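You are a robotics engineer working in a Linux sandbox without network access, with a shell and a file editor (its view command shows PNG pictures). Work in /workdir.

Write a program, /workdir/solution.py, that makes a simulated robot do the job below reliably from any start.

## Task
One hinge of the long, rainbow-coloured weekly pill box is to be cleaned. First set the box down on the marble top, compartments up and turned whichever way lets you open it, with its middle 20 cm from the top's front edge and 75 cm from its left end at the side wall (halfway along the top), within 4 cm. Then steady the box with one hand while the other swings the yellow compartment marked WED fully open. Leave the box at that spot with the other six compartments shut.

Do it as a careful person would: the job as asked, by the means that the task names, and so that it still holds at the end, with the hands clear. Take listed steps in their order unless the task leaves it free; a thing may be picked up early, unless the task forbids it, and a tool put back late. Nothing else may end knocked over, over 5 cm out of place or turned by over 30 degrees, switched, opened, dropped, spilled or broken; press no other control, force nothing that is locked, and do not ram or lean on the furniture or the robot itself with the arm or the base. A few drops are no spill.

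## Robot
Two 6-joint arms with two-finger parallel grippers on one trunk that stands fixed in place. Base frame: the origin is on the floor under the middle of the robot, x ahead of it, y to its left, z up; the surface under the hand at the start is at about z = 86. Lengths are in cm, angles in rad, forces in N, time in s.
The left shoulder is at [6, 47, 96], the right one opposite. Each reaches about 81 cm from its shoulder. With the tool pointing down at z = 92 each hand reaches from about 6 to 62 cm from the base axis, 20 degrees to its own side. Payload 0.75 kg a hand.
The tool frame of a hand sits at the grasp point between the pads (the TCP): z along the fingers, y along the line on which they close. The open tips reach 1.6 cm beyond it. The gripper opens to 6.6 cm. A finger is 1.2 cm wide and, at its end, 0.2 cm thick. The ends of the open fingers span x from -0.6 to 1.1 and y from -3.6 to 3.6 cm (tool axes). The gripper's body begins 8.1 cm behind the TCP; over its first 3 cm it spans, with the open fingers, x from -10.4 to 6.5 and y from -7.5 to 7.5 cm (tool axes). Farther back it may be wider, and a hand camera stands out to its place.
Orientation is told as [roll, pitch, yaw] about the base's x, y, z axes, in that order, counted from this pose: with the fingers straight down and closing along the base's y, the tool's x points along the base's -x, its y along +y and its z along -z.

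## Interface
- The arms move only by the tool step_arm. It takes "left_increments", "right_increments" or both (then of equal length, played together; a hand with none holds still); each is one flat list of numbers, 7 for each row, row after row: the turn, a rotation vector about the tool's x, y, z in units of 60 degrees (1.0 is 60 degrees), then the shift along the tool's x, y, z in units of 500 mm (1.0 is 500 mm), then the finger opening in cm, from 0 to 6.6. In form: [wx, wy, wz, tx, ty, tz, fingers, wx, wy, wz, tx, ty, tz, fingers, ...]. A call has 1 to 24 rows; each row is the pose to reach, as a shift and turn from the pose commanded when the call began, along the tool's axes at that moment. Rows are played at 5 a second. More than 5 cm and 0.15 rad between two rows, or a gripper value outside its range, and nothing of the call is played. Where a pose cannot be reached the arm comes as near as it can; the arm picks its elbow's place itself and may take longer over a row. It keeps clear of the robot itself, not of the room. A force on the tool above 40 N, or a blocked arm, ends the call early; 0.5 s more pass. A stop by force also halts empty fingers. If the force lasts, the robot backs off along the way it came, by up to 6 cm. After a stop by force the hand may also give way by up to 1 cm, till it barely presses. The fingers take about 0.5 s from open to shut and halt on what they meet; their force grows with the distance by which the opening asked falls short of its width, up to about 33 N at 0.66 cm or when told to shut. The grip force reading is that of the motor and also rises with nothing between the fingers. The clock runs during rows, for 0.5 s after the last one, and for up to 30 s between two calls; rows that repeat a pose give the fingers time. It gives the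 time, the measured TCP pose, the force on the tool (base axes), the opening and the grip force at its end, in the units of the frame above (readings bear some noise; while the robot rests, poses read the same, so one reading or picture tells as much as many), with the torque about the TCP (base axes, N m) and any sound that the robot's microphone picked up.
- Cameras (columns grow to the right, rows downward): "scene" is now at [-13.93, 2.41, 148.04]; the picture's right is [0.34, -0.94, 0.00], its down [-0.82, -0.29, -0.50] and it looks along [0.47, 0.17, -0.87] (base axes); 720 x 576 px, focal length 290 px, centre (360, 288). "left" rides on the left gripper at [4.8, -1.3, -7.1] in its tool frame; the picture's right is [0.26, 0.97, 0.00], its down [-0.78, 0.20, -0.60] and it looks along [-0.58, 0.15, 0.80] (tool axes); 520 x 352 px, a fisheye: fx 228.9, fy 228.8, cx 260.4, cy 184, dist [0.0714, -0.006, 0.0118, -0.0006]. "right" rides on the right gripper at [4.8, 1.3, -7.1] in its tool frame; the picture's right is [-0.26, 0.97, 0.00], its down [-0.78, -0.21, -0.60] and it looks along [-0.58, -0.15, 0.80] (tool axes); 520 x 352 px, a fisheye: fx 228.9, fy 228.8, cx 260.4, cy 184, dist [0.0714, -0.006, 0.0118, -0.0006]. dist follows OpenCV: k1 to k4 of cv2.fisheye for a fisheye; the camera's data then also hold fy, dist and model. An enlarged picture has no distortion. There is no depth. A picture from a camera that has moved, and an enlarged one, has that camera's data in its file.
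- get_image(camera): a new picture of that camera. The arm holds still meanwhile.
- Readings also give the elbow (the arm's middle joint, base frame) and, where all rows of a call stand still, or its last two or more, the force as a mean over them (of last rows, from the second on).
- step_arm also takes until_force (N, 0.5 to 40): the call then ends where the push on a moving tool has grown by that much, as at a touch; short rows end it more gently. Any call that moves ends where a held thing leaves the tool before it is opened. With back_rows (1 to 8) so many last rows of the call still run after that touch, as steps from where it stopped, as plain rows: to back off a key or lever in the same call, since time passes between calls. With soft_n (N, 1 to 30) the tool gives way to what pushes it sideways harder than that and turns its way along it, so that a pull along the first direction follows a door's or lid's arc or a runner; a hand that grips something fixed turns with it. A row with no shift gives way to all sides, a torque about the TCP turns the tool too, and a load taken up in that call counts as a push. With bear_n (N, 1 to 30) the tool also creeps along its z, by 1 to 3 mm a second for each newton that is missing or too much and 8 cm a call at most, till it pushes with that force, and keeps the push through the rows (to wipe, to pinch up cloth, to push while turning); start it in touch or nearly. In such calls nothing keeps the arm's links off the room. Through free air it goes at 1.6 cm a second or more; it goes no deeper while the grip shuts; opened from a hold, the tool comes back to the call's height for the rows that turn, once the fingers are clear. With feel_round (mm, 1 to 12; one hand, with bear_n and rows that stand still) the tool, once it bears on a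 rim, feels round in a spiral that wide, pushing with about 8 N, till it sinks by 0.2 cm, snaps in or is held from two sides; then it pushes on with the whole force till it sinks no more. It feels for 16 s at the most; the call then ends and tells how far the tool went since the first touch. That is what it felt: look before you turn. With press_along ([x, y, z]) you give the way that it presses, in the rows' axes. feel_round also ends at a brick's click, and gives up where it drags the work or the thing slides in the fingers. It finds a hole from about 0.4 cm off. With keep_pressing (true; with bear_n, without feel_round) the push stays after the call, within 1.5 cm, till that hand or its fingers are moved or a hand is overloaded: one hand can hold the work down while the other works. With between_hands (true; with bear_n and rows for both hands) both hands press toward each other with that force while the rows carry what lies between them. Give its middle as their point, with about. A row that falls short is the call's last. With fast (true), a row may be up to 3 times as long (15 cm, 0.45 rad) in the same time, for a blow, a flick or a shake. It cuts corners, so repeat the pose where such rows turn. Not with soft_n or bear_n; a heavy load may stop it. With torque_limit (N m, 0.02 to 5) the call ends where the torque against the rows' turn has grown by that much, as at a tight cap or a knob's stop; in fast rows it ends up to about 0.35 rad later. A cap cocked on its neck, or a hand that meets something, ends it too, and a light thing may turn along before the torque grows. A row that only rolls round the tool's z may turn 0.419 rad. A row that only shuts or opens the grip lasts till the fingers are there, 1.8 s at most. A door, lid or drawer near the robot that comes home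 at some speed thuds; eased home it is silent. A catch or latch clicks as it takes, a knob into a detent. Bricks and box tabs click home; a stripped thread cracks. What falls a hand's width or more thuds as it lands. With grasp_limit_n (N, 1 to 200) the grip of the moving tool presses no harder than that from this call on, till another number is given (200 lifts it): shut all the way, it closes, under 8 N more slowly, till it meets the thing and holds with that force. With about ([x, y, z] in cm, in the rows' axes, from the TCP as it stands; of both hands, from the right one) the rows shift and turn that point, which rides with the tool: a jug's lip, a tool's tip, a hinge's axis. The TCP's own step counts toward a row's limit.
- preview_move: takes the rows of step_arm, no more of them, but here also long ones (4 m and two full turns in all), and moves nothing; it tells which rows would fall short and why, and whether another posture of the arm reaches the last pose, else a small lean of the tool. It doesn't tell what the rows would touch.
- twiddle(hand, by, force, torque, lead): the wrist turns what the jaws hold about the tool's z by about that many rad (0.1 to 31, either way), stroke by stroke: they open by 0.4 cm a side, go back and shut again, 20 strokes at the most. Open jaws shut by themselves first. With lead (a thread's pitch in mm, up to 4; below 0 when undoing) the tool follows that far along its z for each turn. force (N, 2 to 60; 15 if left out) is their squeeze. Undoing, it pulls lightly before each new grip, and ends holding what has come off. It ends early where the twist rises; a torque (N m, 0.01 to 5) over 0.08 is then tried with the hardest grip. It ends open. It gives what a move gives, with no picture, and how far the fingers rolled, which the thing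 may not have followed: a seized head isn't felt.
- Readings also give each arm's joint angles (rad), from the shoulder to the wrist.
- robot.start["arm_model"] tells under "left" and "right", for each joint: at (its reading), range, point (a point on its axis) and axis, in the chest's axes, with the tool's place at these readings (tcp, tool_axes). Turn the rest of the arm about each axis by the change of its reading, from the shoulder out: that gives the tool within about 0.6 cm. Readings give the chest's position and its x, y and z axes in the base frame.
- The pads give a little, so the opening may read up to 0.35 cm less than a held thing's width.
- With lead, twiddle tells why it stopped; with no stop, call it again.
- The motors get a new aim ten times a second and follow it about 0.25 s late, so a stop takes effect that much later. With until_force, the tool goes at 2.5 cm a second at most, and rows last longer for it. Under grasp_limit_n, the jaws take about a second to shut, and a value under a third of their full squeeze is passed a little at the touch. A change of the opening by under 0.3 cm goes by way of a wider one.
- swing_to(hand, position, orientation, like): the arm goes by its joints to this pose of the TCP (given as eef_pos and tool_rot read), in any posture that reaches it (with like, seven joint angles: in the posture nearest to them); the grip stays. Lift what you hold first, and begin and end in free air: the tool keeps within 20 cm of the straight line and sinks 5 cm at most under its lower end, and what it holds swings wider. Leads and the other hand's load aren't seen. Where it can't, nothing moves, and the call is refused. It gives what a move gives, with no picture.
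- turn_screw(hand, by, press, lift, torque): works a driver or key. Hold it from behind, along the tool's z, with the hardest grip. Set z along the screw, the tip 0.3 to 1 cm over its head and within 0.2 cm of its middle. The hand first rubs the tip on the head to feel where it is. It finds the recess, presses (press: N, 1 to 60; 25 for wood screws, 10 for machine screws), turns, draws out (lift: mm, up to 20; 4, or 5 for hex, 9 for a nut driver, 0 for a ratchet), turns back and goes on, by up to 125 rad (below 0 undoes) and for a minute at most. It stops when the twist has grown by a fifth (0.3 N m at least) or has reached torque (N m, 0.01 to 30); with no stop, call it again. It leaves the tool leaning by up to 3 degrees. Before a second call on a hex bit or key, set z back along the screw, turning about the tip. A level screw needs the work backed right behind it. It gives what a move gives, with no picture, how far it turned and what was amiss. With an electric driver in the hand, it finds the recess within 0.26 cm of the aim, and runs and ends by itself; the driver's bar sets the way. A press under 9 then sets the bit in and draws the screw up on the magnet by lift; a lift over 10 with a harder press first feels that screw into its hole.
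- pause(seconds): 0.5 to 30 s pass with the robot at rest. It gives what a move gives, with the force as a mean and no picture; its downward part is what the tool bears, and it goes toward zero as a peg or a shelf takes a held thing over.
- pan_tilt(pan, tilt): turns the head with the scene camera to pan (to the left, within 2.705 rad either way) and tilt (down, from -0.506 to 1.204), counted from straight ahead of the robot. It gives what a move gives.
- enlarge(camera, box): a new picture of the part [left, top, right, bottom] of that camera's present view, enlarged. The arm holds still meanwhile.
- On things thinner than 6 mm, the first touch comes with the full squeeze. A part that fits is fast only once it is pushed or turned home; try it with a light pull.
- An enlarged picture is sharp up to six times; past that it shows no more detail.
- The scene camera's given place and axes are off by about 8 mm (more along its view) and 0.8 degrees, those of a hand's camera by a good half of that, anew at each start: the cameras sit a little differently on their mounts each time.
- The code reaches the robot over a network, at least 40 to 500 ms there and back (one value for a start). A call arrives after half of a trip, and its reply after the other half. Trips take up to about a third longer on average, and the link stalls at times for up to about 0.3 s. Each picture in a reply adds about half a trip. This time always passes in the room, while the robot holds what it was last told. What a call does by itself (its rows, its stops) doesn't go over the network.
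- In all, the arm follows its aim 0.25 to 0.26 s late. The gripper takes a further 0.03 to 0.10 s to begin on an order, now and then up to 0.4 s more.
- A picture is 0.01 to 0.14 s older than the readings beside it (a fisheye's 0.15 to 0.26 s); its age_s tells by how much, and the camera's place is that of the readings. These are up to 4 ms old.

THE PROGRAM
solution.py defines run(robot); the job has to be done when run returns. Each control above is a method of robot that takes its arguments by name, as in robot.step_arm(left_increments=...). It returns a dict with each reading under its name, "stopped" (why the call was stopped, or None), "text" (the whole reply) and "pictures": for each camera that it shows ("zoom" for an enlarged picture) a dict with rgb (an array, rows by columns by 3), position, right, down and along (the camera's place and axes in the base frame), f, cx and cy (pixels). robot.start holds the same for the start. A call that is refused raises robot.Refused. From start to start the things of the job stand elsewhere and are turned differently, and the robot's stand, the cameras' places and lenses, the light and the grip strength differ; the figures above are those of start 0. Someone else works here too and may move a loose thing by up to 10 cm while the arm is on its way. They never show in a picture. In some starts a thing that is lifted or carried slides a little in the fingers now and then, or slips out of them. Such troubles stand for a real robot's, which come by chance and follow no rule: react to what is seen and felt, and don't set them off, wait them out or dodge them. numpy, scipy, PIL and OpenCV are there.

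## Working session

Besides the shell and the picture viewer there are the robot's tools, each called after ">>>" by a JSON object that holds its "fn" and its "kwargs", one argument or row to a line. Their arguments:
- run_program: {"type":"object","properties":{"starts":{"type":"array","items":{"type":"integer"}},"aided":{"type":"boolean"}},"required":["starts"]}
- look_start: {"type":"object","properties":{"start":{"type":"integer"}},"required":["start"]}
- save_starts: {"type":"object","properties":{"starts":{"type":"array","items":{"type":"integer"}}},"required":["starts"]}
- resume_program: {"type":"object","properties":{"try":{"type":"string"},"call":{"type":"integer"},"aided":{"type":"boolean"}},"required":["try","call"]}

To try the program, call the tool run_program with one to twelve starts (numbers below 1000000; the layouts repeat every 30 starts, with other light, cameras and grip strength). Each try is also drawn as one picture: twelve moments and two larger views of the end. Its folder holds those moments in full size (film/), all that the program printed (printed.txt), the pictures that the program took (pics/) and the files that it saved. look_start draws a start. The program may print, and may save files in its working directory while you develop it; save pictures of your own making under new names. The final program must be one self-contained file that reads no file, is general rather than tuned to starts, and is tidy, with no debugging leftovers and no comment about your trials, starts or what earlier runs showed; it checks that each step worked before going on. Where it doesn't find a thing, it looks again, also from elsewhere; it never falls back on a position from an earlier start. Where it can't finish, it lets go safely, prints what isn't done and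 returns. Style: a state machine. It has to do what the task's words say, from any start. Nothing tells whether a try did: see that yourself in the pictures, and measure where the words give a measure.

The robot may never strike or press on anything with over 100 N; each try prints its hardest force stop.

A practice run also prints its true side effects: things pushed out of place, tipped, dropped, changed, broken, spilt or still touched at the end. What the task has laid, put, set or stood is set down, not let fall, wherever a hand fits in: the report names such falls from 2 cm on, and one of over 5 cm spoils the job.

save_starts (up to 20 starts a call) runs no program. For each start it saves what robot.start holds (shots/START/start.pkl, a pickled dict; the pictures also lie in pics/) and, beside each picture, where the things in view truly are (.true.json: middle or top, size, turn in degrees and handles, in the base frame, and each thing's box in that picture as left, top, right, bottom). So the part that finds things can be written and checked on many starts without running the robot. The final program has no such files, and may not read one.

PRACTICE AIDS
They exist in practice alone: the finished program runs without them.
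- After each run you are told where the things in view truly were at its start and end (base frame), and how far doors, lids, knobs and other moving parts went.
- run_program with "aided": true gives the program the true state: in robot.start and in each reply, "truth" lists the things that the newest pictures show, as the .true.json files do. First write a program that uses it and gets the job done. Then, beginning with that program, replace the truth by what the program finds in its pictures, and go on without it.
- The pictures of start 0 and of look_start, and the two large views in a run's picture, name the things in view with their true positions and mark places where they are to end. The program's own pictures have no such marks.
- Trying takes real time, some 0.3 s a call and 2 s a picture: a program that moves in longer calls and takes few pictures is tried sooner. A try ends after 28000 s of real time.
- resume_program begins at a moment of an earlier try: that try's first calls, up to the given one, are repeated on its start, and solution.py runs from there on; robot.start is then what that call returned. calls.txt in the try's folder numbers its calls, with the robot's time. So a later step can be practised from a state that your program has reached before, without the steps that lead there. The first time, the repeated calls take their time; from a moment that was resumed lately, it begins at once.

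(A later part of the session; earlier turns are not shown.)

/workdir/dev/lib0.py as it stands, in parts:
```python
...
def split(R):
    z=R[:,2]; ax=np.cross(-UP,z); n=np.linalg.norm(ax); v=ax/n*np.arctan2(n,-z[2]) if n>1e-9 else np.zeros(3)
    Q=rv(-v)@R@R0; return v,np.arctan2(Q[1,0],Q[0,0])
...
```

>>> {"fn": "run_program", "kwargs": {
  "starts": [3013,3127,3243,3341,3437,3566,3650,3774,3858,3969]
}}

```text
start 3013: the program ran to its end; ended at 169 s after 91 calls; force stops 0; side effects: none; picture: runs/029_start3013/film.png
truly, at the start (base frame, cm): pill box middle [40.4, 2.3, 87.1], turned -12.0 degrees; marble top top [58.5, -10.0, 86.0], turned -90.0 degrees; flip middle [37.8, 2.8, 88.4], turned to -0.0 degrees (shut 0.0, open 125.0); flip middle [32.8, 3.9, 88.4], turned to -0.0 degrees (shut 0.0, open 125.0); flip middle [35.3, 3.3, 88.4], turned to -0.0 degrees (shut 0.0, open 125.0); flip middle [40.4, 2.2, 88.4], turned to -0.0 degrees (shut 0.0, open 125.0); flip middle [42.9, 1.7, 88.4], turned to -0.0 degrees (shut 0.0, open 125.0); flip middle [45.5, 1.1, 88.4], turned to -0.0 degrees (shut 0.0, open 125.0); flip middle [48.0, 0.5, 88.4], turned to -0.0 degrees (shut 0.0, open 125.0); sponge middle [57.0, -32.0, 87.6]; squeegee middle [62.0, 10.0, 87.2], turned -90.0 degrees; plastic cup middle [59.0, -45.0, 91.0], turned -90.0 degrees
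truly, at the end (base frame, cm): pill box middle [42.8, -10.1, 87.1], turned -163.0 degrees; marble top top [58.5, -10.0, 86.0], turned -90.0 degrees; flip middle [46.3, -12.6, 90.1], turned to 125.0 degrees (shut 0.0, open 125.0); flip middle [35.3, -12.3, 88.4], turned to -0.0 degrees (shut 0.0, open 125.0); flip middle [37.8, -11.5, 88.4], turned to -0.0 degrees (shut 0.0, open 125.0); flip middle [40.3, -10.7, 88.4], turned to -0.0 degrees (shut 0.0, open 125.0); flip middle [42.8, -10.0, 88.4], turned to -0.0 degrees (shut 0.0, open 125.0); flip middle [47.8, -8.4, 88.4], turned to -0.0 degrees (shut 0.0, open 125.0); flip middle [50.2, -7.7, 88.4], turned to -0.0 degrees (shut 0.0, open 125.0); sponge middle [57.0, -32.0, 87.6]; plastic cup middle [59.0, -45.0, 91.0], turned -90.0 degrees; top left drawer middle [47.6, 42.5, 69.3], slid to -0.0 (shut 0.0, open 42.0)
truly, parts that move: flip turns from 0 (shut) to 125 (open) degrees: -0 at the start, -0 to -0 on the way, -0 at the end; flip turns from 0 (shut) to 125 (open) degrees: -0 at the start, -0 to -0 on the way, -0 at the end; flip turns from 0 (shut) to 125 (open) degrees: -0 at the start, -0 to -0 on the way, -0 at the end; flip turns from 0 (shut) to 125 (open) degrees: -0 at the start, -0 to -0 on the way, -0 at the end; flip turns from 0 (shut) to 125 (open) degrees: -0 at the start, -0 to -0 on the way, -0 at the end; flip turns from 0 (shut) to 125 (open) degrees: -0 at the start, -0 to -0 on the way, -0 at the end; flip turns from 0 (shut) to 125 (open) degrees: -0 at the start, -0 to -0 on the way, -0 at the end; top left drawer slides from 0 (shut) to 420 (open) mm: -0 at the start, -0 to -0 on the way, -0 at the end
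The box lies on its spot with WED fully open and the other lids shut.

start 3127: the program ran to its end; ended at 181 s after 91 calls; force stops 0; side effects: none; picture: runs/029_start3127/film.png
truly, at the start (base frame, cm): pill box middle [37.5, 8.6, 87.1], turned -50.0 degrees; marble top top [58.5, -10.0, 86.0], turned -90.0 degrees; flip middle [35.8, 10.5, 88.4], turned to -0.0 degrees (shut 0.0, open 125.0); flip middle [32.4, 14.5, 88.4], turned to -0.0 degrees (shut 0.0, open 125.0); flip middle [34.1, 12.5, 88.4], turned to -0.0 degrees (shut 0.0, open 125.0); flip middle [42.4, 2.5, 88.4], turned to -0.0 degrees (shut 0.0, open 125.0); flip middle [40.7, 4.5, 88.4], turned to -0.0 degrees (shut 0.0, open 125.0); flip middle [39.1, 6.5, 88.4], turned to -0.0 degrees (shut 0.0, open 125.0); flip middle [37.4, 8.5, 88.4], turned to -0.0 degrees (shut 0.0, open 125.0); squeegee middle [62.0, 10.0, 87.2], turned -90.0 degrees; sponge middle [57.0, -32.0, 87.6]; top left drawer middle [47.6, 42.5, 69.3], slid to -0.0 (shut 0.0, open 42.0); microfibre cloth middle [66.1, 45.9, 86.3]; toothbrush middle [74.5, -11.0, 86.8], turned -87.0 degrees
truly, at the end (base frame, cm): pill box middle [42.8, -10.0, 87.1], turned -163.0 degrees; marble top top [58.5, -10.0, 86.0], turned -90.0 degrees; flip middle [46.2, -12.6, 90.1], turned to 124.9 degrees (shut 0.0, open 125.0); flip middle [35.3, -12.2, 88.4], turned to -0.0 degrees (shut 0.0, open 125.0); flip middle [37.8, -11.5, 88.4], turned to -0.0 degrees (shut 0.0, open 125.0); flip middle [40.3, -10.7, 88.4], turned to -0.0 degrees (shut 0.0, open 125.0); flip middle [42.7, -10.0, 88.4], turned to -0.0 degrees (shut 0.0, open 125.0); flip middle [47.7, -8.5, 88.4], turned to -0.0 degrees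 (shut 0.0, open 125.0); flip middle [50.2, -7.7, 88.4], turned to -0.0 degrees (shut 0.0, open 125.0); sponge middle [57.0, -32.0, 87.6]; plastic cup middle [59.0, -45.0, 91.0], turned -90.0 degrees; top left drawer middle [47.6, 42.5, 69.3], slid to -0.0 (shut 0.0, open 42.0)
truly, parts that move: flip turns from 0 (shut) to 125 (open) degrees: -0 at the start, -0 to -0 on the way, -0 at the end; flip turns from 0 (shut) to 125 (open) degrees: -0 at the start, -0 to -0 on the way, -0 at the end; flip turns from 0 (shut) to 125 (open) degrees: -0 at the start, -0 to -0 on the way, -0 at the end; flip turns from 0 (shut) to 125 (open) degrees: -0 at the start, -0 to -0 on the way, -0 at the end; flip turns from 0 (shut) to 125 (open) degrees: -0 at the start, -0 to -0 on the way, -0 at the end; flip turns from 0 (shut) to 125 (open) degrees: -0 at the start, -0 to -0 on the way, -0 at the end; flip turns from 0 (shut) to 125 (open) degrees: -0 at the start, -0 to -0 on the way, -0 at the end; top left drawer slides from 0 (shut) to 420 (open) mm: -0 at the start, -0 to -0 on the way, -0 at the end
The box lies on its spot with WED fully open and the other lids shut.

start 3243: the program ran to its end; ended at 137 s after 78 calls; force stops 0; side effects: none; picture: runs/029_start3243/film.png
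truly, at the start (base frame, cm): pill box middle [38.5, 7.8, 87.1], turned -171.0 degrees; marble top top [58.5, -5.0, 86.0], turned -90.0 degrees; flip middle [41.1, 8.3, 88.4], turned to -0.0 degrees (shut 0.0, open 125.0); flip middle [30.8, 6.6, 88.4], turned to -0.0 degrees (shut 0.0, open 125.0); flip middle [33.4, 7.0, 88.4], turned to -0.0 degrees (shut 0.0, open 125.0); flip middle [35.9, 7.5, 88.4], turned to -0.0 degrees (shut 0.0, open 125.0); flip middle [38.5, 7.9, 88.4], turned to -0.0 degrees (shut 0.0, open 125.0); flip middle [43.6, 8.7, 88.4], turned to -0.0 degrees (shut 0.0, open 125.0); flip middle [46.2, 9.2, 88.4], turned to -0.0 degrees (shut 0.0, open 125.0); sponge middle [57.0, -27.0, 87.6]; squeegee middle [62.0, 15.0, 87.2], turned -90.0 degrees; plastic cup middle [59.0, -40.0, 91.0], turned -90.0 degrees; microfibre cloth middle [66.1, 50.9, 86.3]; bud vase middle [73.0, -25.0, 93.5], turned -90.0 degrees; toothbrush middle [74.5, -6.0, 86.8], turned -87.0 degrees
truly, at the end (base frame, cm): pill box middle [42.2, -4.9, 87.1], turned -164.0 degrees; marble top top [58.5, -5.0, 86.0], turned -90.0 degrees; flip middle [45.6, -7.5, 90.1], turned to 125.0 degrees (shut 0.0, open 125.0); flip middle [34.6, -6.9, 88.4], turned to -0.0 degrees (shut 0.0, open 125.0); flip middle [37.1, -6.2, 88.4], turned to -0.0 degrees (shut 0.0, open 125.0); flip middle [39.6, -5.5, 88.4], turned to -0.0 degrees (shut 0.0, open 125.0); flip middle [42.1, -4.8, 88.4], turned to -0.0 degrees (shut 0.0, open 125.0); sponge middle [57.0, -27.0, 87.6]; flip middle [47.1, -3.4, 88.4], turned to -0.0 degrees (shut 0.0, open 125.0); flip middle [49.6, -2.7, 88.4], turned to -0.0 degrees (shut 0.0, open 125.0); plastic cup middle [59.0, -40.0, 91.0], turned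 -90.0 degrees; squeegee middle [62.0, 15.0, 87.2], turned -90.0 degrees
truly, parts that move: flip turns from 0 (shut) to 125 (open) degrees: -0 at the start, -0 to -0 on the way, -0 at the end; flip turns from 0 (shut) to 125 (open) degrees: -0 at the start, -0 to -0 on the way, -0 at the end; flip turns from 0 (shut) to 125 (open) degrees: -0 at the start, -0 to -0 on the way, -0 at the end; flip turns from 0 (shut) to 125 (open) degrees: -0 at the start, -0 to -0 on the way, -0 at the end; flip turns from 0 (shut) to 125 (open) degrees: -0 at the start, -0 to -0 on the way, -0 at the end; flip turns from 0 (shut) to 125 (open) degrees: -0 at the start, -0 to -0 on the way, -0 at the end; flip turns from 0 (shut) to 125 (open) degrees: -0 at the start, -0 to -0 on the way, -0 at the end; left cupboard door turns from 0 (shut) to 105 (open) degrees: 0 at the start, 0 to 0 on the way, 0 at the end
The box lies on its spot with WED fully open and the other lids shut.

start 3341: the program ran to its end; ended at 160 s after 95 calls; force stops 0; side effects: none; picture: runs/029_start3341/film.png
truly, at the start (base frame, cm): pill box middle [39.2, 0.2, 87.1], turned -44.0 degrees; marble top top [58.5, -10.0, 86.0], turned -90.0 degrees; flip middle [37.3, 1.9, 88.4], turned to -0.0 degrees (shut 0.0, open 125.0); flip middle [33.5, 5.5, 88.4], turned to -0.0 degrees (shut 0.0, open 125.0); flip middle [35.4, 3.7, 88.4], turned to -0.0 degrees (shut 0.0, open 125.0); flip middle [42.9, -3.5, 88.4], turned to -0.0 degrees (shut 0.0, open 125.0); flip middle [44.8, -5.3, 88.4], turned to -0.0 degrees (shut 0.0, open 125.0); flip middle [41.0, -1.7, 88.4], turned to -0.0 degrees (shut 0.0, open 125.0); flip middle [39.1, 0.1, 88.4], turned to -0.0 degrees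 (shut 0.0, open 125.0); sponge middle [57.0, -32.0, 87.6]; squeegee middle [62.0, 10.0, 87.2], turned -90.0 degrees; plastic cup middle [59.0, -45.0, 91.0], turned -90.0 degrees
truly, at the end (base frame, cm): pill box middle [42.8, -9.8, 87.1], turned -169.0 degrees; marble top top [58.5, -10.0, 86.0], turned -90.0 degrees; flip middle [46.1, -12.7, 90.1], turned to 125.0 degrees (shut 0.0, open 125.0); flip middle [35.2, -11.3, 88.4], turned to -0.0 degrees (shut 0.0, open 125.0); flip middle [37.7, -10.7, 88.4], turned to -0.0 degrees (shut 0.0, open 125.0); flip middle [40.3, -10.2, 88.4], turned to -0.0 degrees (shut 0.0, open 125.0); flip middle [42.8, -9.7, 88.4], turned to -0.0 degrees (shut 0.0, open 125.0); flip middle [47.9, -8.7, 88.4], turned to -0.0 degrees (shut 0.0, open 125.0); flip middle [50.5, -8.2, 88.4], turned to -0.0 degrees (shut 0.0, open 125.0); sponge middle [57.0, -32.0, 87.6]; plastic cup middle [59.0, -45.0, 91.0], turned -90.0 degrees
truly, parts that move: flip turns from 0 (shut) to 125 (open) degrees: -0 at the start, -0 to -0 on the way, -0 at the end; flip turns from 0 (shut) to 125 (open) degrees: -0 at the start, -0 to -0 on the way, -0 at the end; flip turns from 0 (shut) to 125 (open) degrees: -0 at the start, -0 to -0 on the way, -0 at the end; flip turns from 0 (shut) to 125 (open) degrees: -0 at the start, -0 to -0 on the way, -0 at the end; flip turns from 0 (shut) to 125 (open) degrees: -0 at the start, -0 to -0 on the way, -0 at the end; flip turns from 0 (shut) to 125 (open) degrees: -0 at the start, -0 to -0 on the way, -0 at the end; flip turns from 0 (shut) to 125 (open) degrees: -0 at the start, -0 to -0 on the way, -0 at the end; left cupboard door turns from 0 (shut) to 105 (open) degrees: 0 at the start, 0 to 0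 on the way, 0 at the end
The box lies on its spot with WED fully open and the other lids shut.

start 3437: the program ran to its end; ended at 254 s after 142 calls; force stops 0; side effects: none; picture: runs/029_start3437/film.png
truly, at the start (base frame, cm): pill box middle [37.4, 7.4, 87.1], turned 164.0 degrees; marble top top [58.5, -10.0, 86.0], turned -90.0 degrees; flip middle [39.9, 6.8, 88.4], turned to -0.0 degrees (shut 0.0, open 125.0); flip middle [29.9, 9.6, 88.4], turned to -0.0 degrees (shut 0.0, open 125.0); flip middle [32.4, 8.9, 88.4], turned to -0.0 degrees (shut 0.0, open 125.0); flip middle [34.9, 8.2, 88.4], turned to -0.0 degrees (shut 0.0, open 125.0); flip middle [37.4, 7.5, 88.4], turned to -0.0 degrees (shut 0.0, open 125.0); flip middle [42.4, 6.1, 88.4], turned to -0.0 degrees (shut 0.0, open 125.0); flip middle [44.9, 5.4, 88.4], turned to -0.0 degrees (shut 0.0, open 125.0); sponge middle [57.0, -32.0, 87.6]; squeegee middle [62.0, 10.0, 87.2], turned -90.0 degrees; toothbrush middle [74.5, -11.0, 86.8], turned -87.0 degrees; plastic cup middle [59.0, -45.0, 91.0], turned -90.0 degrees
truly, at the end (base frame, cm): pill box middle [42.4, -9.5, 87.1], turned -164.0 degrees; marble top top [58.5, -10.0, 86.0], turned -90.0 degrees; flip middle [45.9, -12.0, 90.1], turned to 125.0 degrees (shut 0.0, open 125.0); flip middle [34.9, -11.5, 88.4], turned to -0.0 degrees (shut 0.0, open 125.0); flip middle [37.4, -10.8, 88.4], turned to -0.0 degrees (shut 0.0, open 125.0); flip middle [39.9, -10.1, 88.4], turned to -0.0 degrees (shut 0.0, open 125.0); flip middle [42.4, -9.4, 88.4], turned to -0.0 degrees (shut 0.0, open 125.0); flip middle [47.4, -8.0, 88.4], turned to -0.0 degrees (shut 0.0, open 125.0); flip middle [49.9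, -7.2, 88.4], turned to -0.0 degrees (shut 0.0, open 125.0); sponge middle [57.0, -32.0, 87.6]; plastic cup middle [59.0, -45.0, 91.0], turned -90.0 degrees; top left drawer middle [47.6, 42.5, 69.3], slid to -0.0 (shut 0.0, open 42.0)
truly, parts that move: flip turns from 0 (shut) to 125 (open) degrees: -0 at the start, -0 to -0 on the way, -0 at the end; flip turns from 0 (shut) to 125 (open) degrees: -0 at the start, -0 to -0 on the way, -0 at the end; flip turns from 0 (shut) to 125 (open) degrees: -0 at the start, -0 to -0 on the way, -0 at the end; flip turns from 0 (shut) to 125 (open) degrees: -0 at the start, -0 to -0 on the way, -0 at the end; flip turns from 0 (shut) to 125 (open) degrees: -0 at the start, -0 to -0 on the way, -0 at the end; flip turns from 0 (shut) to 125 (open) degrees: -0 at the start, -0 to -0 on the way, -0 at the end; flip turns from 0 (shut) to 125 (open) degrees: -0 at the start, -0 to -0 on the way, -0 at the end; top left drawer slides from 0 (shut) to 420 (open) mm: -0 at the start, -0 to -0 on the way, -0 at the end
Could not pick the box up: the left arm: stopped in row 6 (left hand): the held thing left the tool; the commanded pose is now the measured one
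Could not clear the hands and start afresh: the left arm: stopped in row 1 (left hand): the held thing left the tool; the commanded pose is now the measured one
Could not carry the box: the right arm: stopped in row 12 (right hand): the held thing left the tool; the commanded pose is now the measured one
The box lies on its spot with WED fully open and the other lids shut.

start 3566: the program ran to its end; ended at 186 s after 93 calls; force stops 0; side effects: none; picture: runs/029_start3566/film.png
truly, at the start (base frame, cm): pill box middle [40.8, 1.0, 87.1], turned 32.0 degrees; marble top top [58.5, -10.0, 86.0], turned -90.0 degrees; flip middle [38.6, -0.5, 88.4], turned to -0.0 degrees (shut 0.0, open 125.0); flip middle [34.2, -3.2, 88.4], turned to -0.0 degrees (shut 0.0, open 125.0); flip middle [36.4, -1.8, 88.4], turned to -0.0 degrees (shut 0.0, open 125.0); flip middle [40.9, 0.9, 88.4], turned to -0.0 degrees (shut 0.0, open 125.0); flip middle [43.1, 2.3, 88.4], turned to -0.0 degrees (shut 0.0, open 125.0); flip middle [45.3, 3.7, 88.4], turned to -0.0 degrees (shut 0.0, open 125.0); flip middle [47.5, 5.0, 88.4], turned to -0.0 degrees (shut 0.0, open 125.0); sponge middle [57.0, -32.0, 87.6]; squeegee middle [62.0, 10.0, 87.2], turned -90.0 degrees
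truly, at the end (base frame, cm): pill box middle [43.2, -10.7, 87.1], turned -165.0 degrees; marble top top [58.5, -10.0, 86.0], turned -90.0 degrees; flip middle [46.6, -13.3, 90.1], turned to 125.0 degrees (shut 0.0, open 125.0); flip middle [35.6, -12.6, 88.4], turned to -0.0 degrees (shut 0.0, open 125.0); flip middle [38.1, -11.9, 88.4], turned to -0.0 degrees (shut 0.0, open 125.0); flip middle [40.6, -11.3, 88.4], turned to -0.0 degrees (shut 0.0, open 125.0); flip middle [43.1, -10.6, 88.4], turned to -0.0 degrees (shut 0.0, open 125.0); flip middle [48.2, -9.3, 88.4], turned to -0.0 degrees (shut 0.0, open 125.0); flip middle [50.7, -8.6, 88.4], turned to -0.0 degrees (shut 0.0, open 125.0); sponge middle [57.0, -32.0, 87.6]; plastic cup middle [59.0, -45.0, 91.0], turned -90.0 degrees; top left drawer middle [47.6, 42.5, 69.3], slid to -0.0 (shut 0.0, open 42.0)
truly, parts that move: flip turns from 0 (shut) to 125 (open) degrees: -0 at the start, -0 to -0 on the way, -0 at the end; flip turns from 0 (shut) to 125 (open) degrees: -0 at the start, -0 to -0 on the way, -0 at the end; flip turns from 0 (shut) to 125 (open) degrees: -0 at the start, -0 to -0 on the way, -0 at the end; flip turns from 0 (shut) to 125 (open) degrees: -0 at the start, -0 to -0 on the way, -0 at the end; flip turns from 0 (shut) to 125 (open) degrees: -0 at the start, -0 to -0 on the way, -0 at the end; flip turns from 0 (shut) to 125 (open) degrees: -0 at the start, -0 to -0 on the way, -0 at the end; flip turns from 0 (shut) to 125 (open) degrees: -0 at the start, -0 to -0 on the way, -0 at the end; top left drawer slides from 0 (shut) to 420 (open) mm: -0 at the start, -0 to -0 on the way, -0 at the end
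The box lies on its spot with WED fully open and the other lids shut.

start 3650: the program ran to its end; ended at 126 s after 79 calls; force stops 0; side effects: none; picture: runs/029_start3650/film.png
truly, at the start (base frame, cm): pill box middle [38.8, 1.7, 87.1], turned 166.0 degrees; marble top top [58.5, -10.0, 86.0], turned -90.0 degrees; flip middle [41.3, 1.2, 88.4], turned to -0.0 degrees (shut 0.0, open 125.0); flip middle [31.3, 3.7, 88.4], turned to -0.0 degrees (shut 0.0, open 125.0); flip middle [33.8, 3.1, 88.4], turned to -0.0 degrees (shut 0.0, open 125.0); flip middle [36.3, 2.4, 88.4], turned to -0.0 degrees (shut 0.0, open 125.0); flip middle [38.8, 1.8, 88.4], turned to -0.0 degrees (shut 0.0, open 125.0); flip middle [43.9, 0.5, 88.4], turned to -0.0 degrees (shut 0.0, open 125.0); flip middle [46.4, -0.1, 88.4], turned to -0.0 degrees (shut 0.0, open 125.0); sponge middle [57.0, -32.0, 87.6]; squeegee middle [62.0, 10.0, 87.2], turned -90.0 degrees; plastic cup middle [59.0, -45.0, 91.0], turned -90.0 degrees
truly, at the end (base frame, cm): pill box middle [42.8, -8.5, 87.1], turned -166.0 degrees; marble top top [58.5, -10.0, 86.0], turned -90.0 degrees; flip middle [46.2, -11.2, 90.1], turned to 125.0 degrees (shut 0.0, open 125.0); flip middle [35.3, -10.3, 88.4], turned to -0.0 degrees (shut 0.0, open 125.0); flip middle [37.8, -9.7, 88.4], turned to -0.0 degrees (shut 0.0, open 125.0); flip middle [40.3, -9.0, 88.4], turned to -0.0 degrees (shut 0.0, open 125.0); flip middle [42.8, -8.4, 88.4], turned to -0.0 degrees (shut 0.0, open 125.0); flip middle [47.9, -7.1, 88.4], turned to -0.0 degrees (shut 0.0, open 125.0); sponge middle [57.0, -32.0, 87.6]; flip middle [50.4, -6.5, 88.4], turned to -0.0 degrees (shut 0.0, open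 125.0); plastic cup middle [59.0, -45.0, 91.0], turned -90.0 degrees
truly, parts that move: flip turns from 0 (shut) to 125 (open) degrees: -0 at the start, -0 to -0 on the way, -0 at the end; flip turns from 0 (shut) to 125 (open) degrees: -0 at the start, -0 to -0 on the way, -0 at the end; flip turns from 0 (shut) to 125 (open) degrees: -0 at the start, -0 to -0 on the way, -0 at the end; flip turns from 0 (shut) to 125 (open) degrees: -0 at the start, -0 to -0 on the way, -0 at the end; flip turns from 0 (shut) to 125 (open) degrees: -0 at the start, -0 to -0 on the way, -0 at the end; flip turns from 0 (shut) to 125 (open) degrees: -0 at the start, -0 to -0 on the way, -0 at the end; flip turns from 0 (shut) to 125 (open) degrees: -0 at the start, -0 to -0 on the way, -0 at the end; left cupboard door turns from 0 (shut) to 105 (open) degrees: 0 at the start, 0 to 0 on the way, 0 at the end
The box lies on its spot with WED fully open and the other lids shut.

start 3774: the program ran to its end; ended at 128 s after 72 calls; force stops 0; side effects: none; picture: runs/029_start3774/film.png
truly, at the start (base frame, cm): pill box middle [38.3, 5.1, 87.1], turned -103.0 degrees; marble top top [58.5, -10.0, 86.0], turned -90.0 degrees; flip middle [38.8, 7.6, 88.4], turned to -0.0 degrees (shut 0.0, open 125.0); flip middle [36.4, -2.5, 88.4], turned to -0.0 degrees (shut 0.0, open 125.0); flip middle [37.0, 0.1, 88.4], turned to -0.0 degrees (shut 0.0, open 125.0); flip middle [39.4, 10.2, 88.4], turned to -0.0 degrees (shut 0.0, open 125.0); flip middle [38.2, 5.1, 88.4], turned to -0.0 degrees (shut 0.0, open 125.0); flip middle [40.0, 12.7, 88.4], turned to -0.0 degrees (shut 0.0, open 125.0); flip middle [37.6, 2.6, 88.4], turned to -0.0 degrees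 (shut 0.0, open 125.0); squeegee middle [62.0, 10.0, 87.2], turned -90.0 degrees; sponge middle [57.0, -32.0, 87.6]
truly, at the end (base frame, cm): pill box middle [42.5, -10.3, 87.1], turned -167.0 degrees; marble top top [58.5, -10.0, 86.0], turned -90.0 degrees; flip middle [45.8, -13.0, 90.1], turned to 124.9 degrees (shut 0.0, open 125.0); flip middle [34.9, -11.9, 88.4], turned to -0.0 degrees (shut 0.0, open 125.0); flip middle [37.4, -11.3, 88.4], turned to -0.0 degrees (shut 0.0, open 125.0); flip middle [40.0, -10.8, 88.4], turned to -0.0 degrees (shut 0.0, open 125.0); flip middle [42.5, -10.2, 88.4], turned to -0.0 degrees (shut 0.0, open 125.0); flip middle [47.6, -9.1, 88.4], turned to -0.0 degrees (shut 0.0, open 125.0); flip middle [50.1, -8.5, 88.4], turned to -0.0 degrees (shut 0.0, open 125.0); sponge middle [57.0, -32.0, 87.6]; plastic cup middle [59.0, -45.0, 91.0], turned -90.0 degrees; top left drawer middle [47.6, 42.5, 69.3], slid to -0.0 (shut 0.0, open 42.0); squeegee middle [62.0, 10.0, 87.2], turned -90.0 degrees
truly, parts that move: flip turns from 0 (shut) to 125 (open) degrees: -0 at the start, -0 to -0 on the way, -0 at the end; flip turns from 0 (shut) to 125 (open) degrees: -0 at the start, -0 to -0 on the way, -0 at the end; flip turns from 0 (shut) to 125 (open) degrees: -0 at the start, -0 to -0 on the way, -0 at the end; flip turns from 0 (shut) to 125 (open) degrees: -0 at the start, -0 to -0 on the way, -0 at the end; flip turns from 0 (shut) to 125 (open) degrees: -0 at the start, -0 to -0 on the way, -0 at the end; flip turns from 0 (shut) to 125 (open) degrees: -0 at the start, -0 to -0 on the way, -0 at the end; flip turns from 0 (shut) to 125 (open) degrees: -0 at the start, -0 to -0 on the way, -0 at the end; top left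 drawer slides from 0 (shut) to 420 (open) mm: -0 at the start, -0 to -0 on the way, -0 at the end
The box lies on its spot with WED fully open and the other lids shut.

start 3858: the program ran to its end; ended at 138 s after 74 calls; force stops 0; side effects: none; picture: runs/029_start3858/film.png
truly, at the start (base frame, cm): pill box middle [38.6, 8.5, 87.1], turned -150.0 degrees; marble top top [58.5, -10.0, 86.0], turned -90.0 degrees; flip middle [40.8, 9.9, 88.4], turned to -0.0 degrees (shut 0.0, open 125.0); flip middle [36.3, 7.3, 88.4], turned to -0.0 degrees (shut 0.0, open 125.0); flip middle [38.6, 8.6, 88.4], turned to -0.0 degrees (shut 0.0, open 125.0); flip middle [34.1, 5.9, 88.4], turned to -0.0 degrees (shut 0.0, open 125.0); flip middle [31.8, 4.6, 88.4], turned to -0.0 degrees (shut 0.0, open 125.0); flip middle [43.0, 11.2, 88.4], turned to -0.0 degrees (shut 0.0, open 125.0); flip middle [45.3, 12.5, 88.4], turned to -0.0 degrees (shut 0.0, open 125.0); sponge middle [57.0, -32.0, 87.6]; squeegee middle [62.0, 10.0, 87.2], turned -90.0 degrees; toothbrush middle [74.5, -11.0, 86.8], turned -87.0 degrees; plastic cup middle [59.0, -45.0, 91.0], turned -90.0 degrees
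truly, at the end (base frame, cm): pill box middle [43.1, -10.2, 87.1], turned -165.0 degrees; marble top top [58.5, -10.0, 86.0], turned -90.0 degrees; flip middle [46.5, -12.8, 90.1], turned to 125.0 degrees (shut 0.0, open 125.0); flip middle [35.5, -12.1, 88.4], turned to -0.0 degrees (shut 0.0, open 125.0); flip middle [38.0, -11.4, 88.4], turned to -0.0 degrees (shut 0.0, open 125.0); flip middle [40.5, -10.7, 88.4], turned to -0.0 degrees (shut 0.0, open 125.0); flip middle [43.1, -10.1, 88.4], turned to -0.0 degrees (shut 0.0, open 125.0); flip middle [48.1, -8.7, 88.4], turned to -0.0 degrees (shut 0.0, open 125.0); flip middle [50.6, -8.1, 88.4], turned to -0.0 degrees (shut 0.0, open 125.0); sponge middle [57.0, -32.0, 87.6]; plastic cup middle [59.0, -45.0, 91.0], turned -90.0 degrees; top left drawer middle [47.6, 42.5, 69.3], slid to -0.0 (shut 0.0, open 42.0)
truly, parts that move: flip turns from 0 (shut) to 125 (open) degrees: -0 at the start, -0 to -0 on the way, -0 at the end; flip turns from 0 (shut) to 125 (open) degrees: -0 at the start, -0 to -0 on the way, -0 at the end; flip turns from 0 (shut) to 125 (open) degrees: -0 at the start, -0 to -0 on the way, -0 at the end; flip turns from 0 (shut) to 125 (open) degrees: -0 at the start, -0 to -0 on the way, -0 at the end; flip turns from 0 (shut) to 125 (open) degrees: -0 at the start, -0 to -0 on the way, -0 at the end; flip turns from 0 (shut) to 125 (open) degrees: -0 at the start, -0 to -0 on the way, -0 at the end; flip turns from 0 (shut) to 125 (open) degrees: -0 at the start, -0 to -0 on the way, -0 at the end; top left drawer slides from 0 (shut) to 420 (open) mm: -0 at the start, -0 to -0 on the way, -0 at the end
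The box lies on its spot with WED fully open and the other lids shut.

start 3969: the program ran to its end; ended at 185 s after 99 calls; force stops 0; side effects: none; picture: runs/029_start3969/film.png
truly, at the start (base frame, cm): pill box middle [38.8, 6.0, 87.1], turned 79.0 degrees; marble top top [58.5, -10.0, 86.0], turned -90.0 degrees; flip middle [38.4, 3.4, 88.4], turned to -0.0 degrees (shut 0.0, open 125.0); flip middle [40.4, 13.6, 88.4], turned to -0.0 degrees (shut 0.0, open 125.0); flip middle [39.9, 11.1, 88.4], turned to -0.0 degrees (shut 0.0, open 125.0); flip middle [39.4, 8.5, 88.4], turned to -0.0 degrees (shut 0.0, open 125.0); flip middle [38.9, 6.0, 88.4], turned to -0.0 degrees (shut 0.0, open 125.0); flip middle [37.9, 0.9, 88.4], turned to -0.0 degrees (shut 0.0, open 125.0); flip middle [37.4, -1.7, 88.4], turned to -0.0 degrees (shut 0.0, open 125.0); squeegee middle [62.0, 10.0, 87.2], turned -90.0 degrees; sponge middle [57.0, -32.0, 87.6]
truly, at the end (base frame, cm): pill box middle [42.6, -9.8, 87.1], turned -160.0 degrees; marble top top [58.5, -10.0, 86.0], turned -90.0 degrees; flip middle [46.3, -12.1, 90.1], turned to 125.0 degrees (shut 0.0, open 125.0); flip middle [35.3, -12.4, 88.4], turned to -0.0 degrees (shut 0.0, open 125.0); flip middle [37.7, -11.5, 88.4], turned to -0.0 degrees (shut 0.0, open 125.0); flip middle [40.2, -10.6, 88.4], turned to -0.0 degrees (shut 0.0, open 125.0); flip middle [42.6, -9.7, 88.4], turned to -0.0 degrees (shut 0.0, open 125.0); flip middle [47.5, -7.9, 88.4], turned to -0.0 degrees (shut 0.0, open 125.0); flip middle [49.9, -7.0, 88.4], turned to -0.0 degrees (shut 0.0, open 125.0); sponge middle [57.0, -32.0, 87.6]; plastic cup middle [59.0, -45.0, 91.0], turned -90.0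 degrees; top left drawer middle [47.6, 42.5, 69.3], slid to -0.0 (shut 0.0, open 42.0)
truly, parts that move: flip turns from 0 (shut) to 125 (open) degrees: -0 at the start, -0 to -0 on the way, -0 at the end; flip turns from 0 (shut) to 125 (open) degrees: -0 at the start, -0 to -0 on the way, -0 at the end; flip turns from 0 (shut) to 125 (open) degrees: -0 at the start, -0 to -0 on the way, -0 at the end; flip turns from 0 (shut) to 125 (open) degrees: -0 at the start, -0 to -0 on the way, -0 at the end; flip turns from 0 (shut) to 125 (open) degrees: -0 at the start, -0 to -0 on the way, -0 at the end; flip turns from 0 (shut) to 125 (open) degrees: -0 at the start, -0 to -0 on the way, -0 at the end; flip turns from 0 (shut) to 125 (open) degrees: -0 at the start, -0 to -0 on the way, -0 at the end; top left drawer slides from 0 (shut) to 420 (open) mm: -0 at the start, -0 to -0 on the way, -0 at the end
The box lies on its spot with WED fully open and the other lids shut.
```

```bash
cd /workdir; cat > dev/ends.py <<'E'
import sys,glob
from PIL import Image,ImageDraw
ds=sorted(glob.glob(f'/workdir/runs/{sys.argv[1]}_start*')); W,H=250,190
out=Image.new('RGB',(W*5,H*((len(ds)+4)//5)))
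for i,d in enumerate(ds):
    im=Image.open(sorted(glob.glob(d+'/pics/*_zoom.png'))[-1]).convert('RGB'); im.thumbnail((W,H))
    ImageDraw.Draw(im).text((4,4),d.split('start')[-1],fill=(0,0,0)); out.paste(im,(i%5*W,i//5*H))
out.save(f'/workdir/pics/ends_{sys.argv[1]}.png')
E
python dev/ends.py 029
```

```text
(no output)
```

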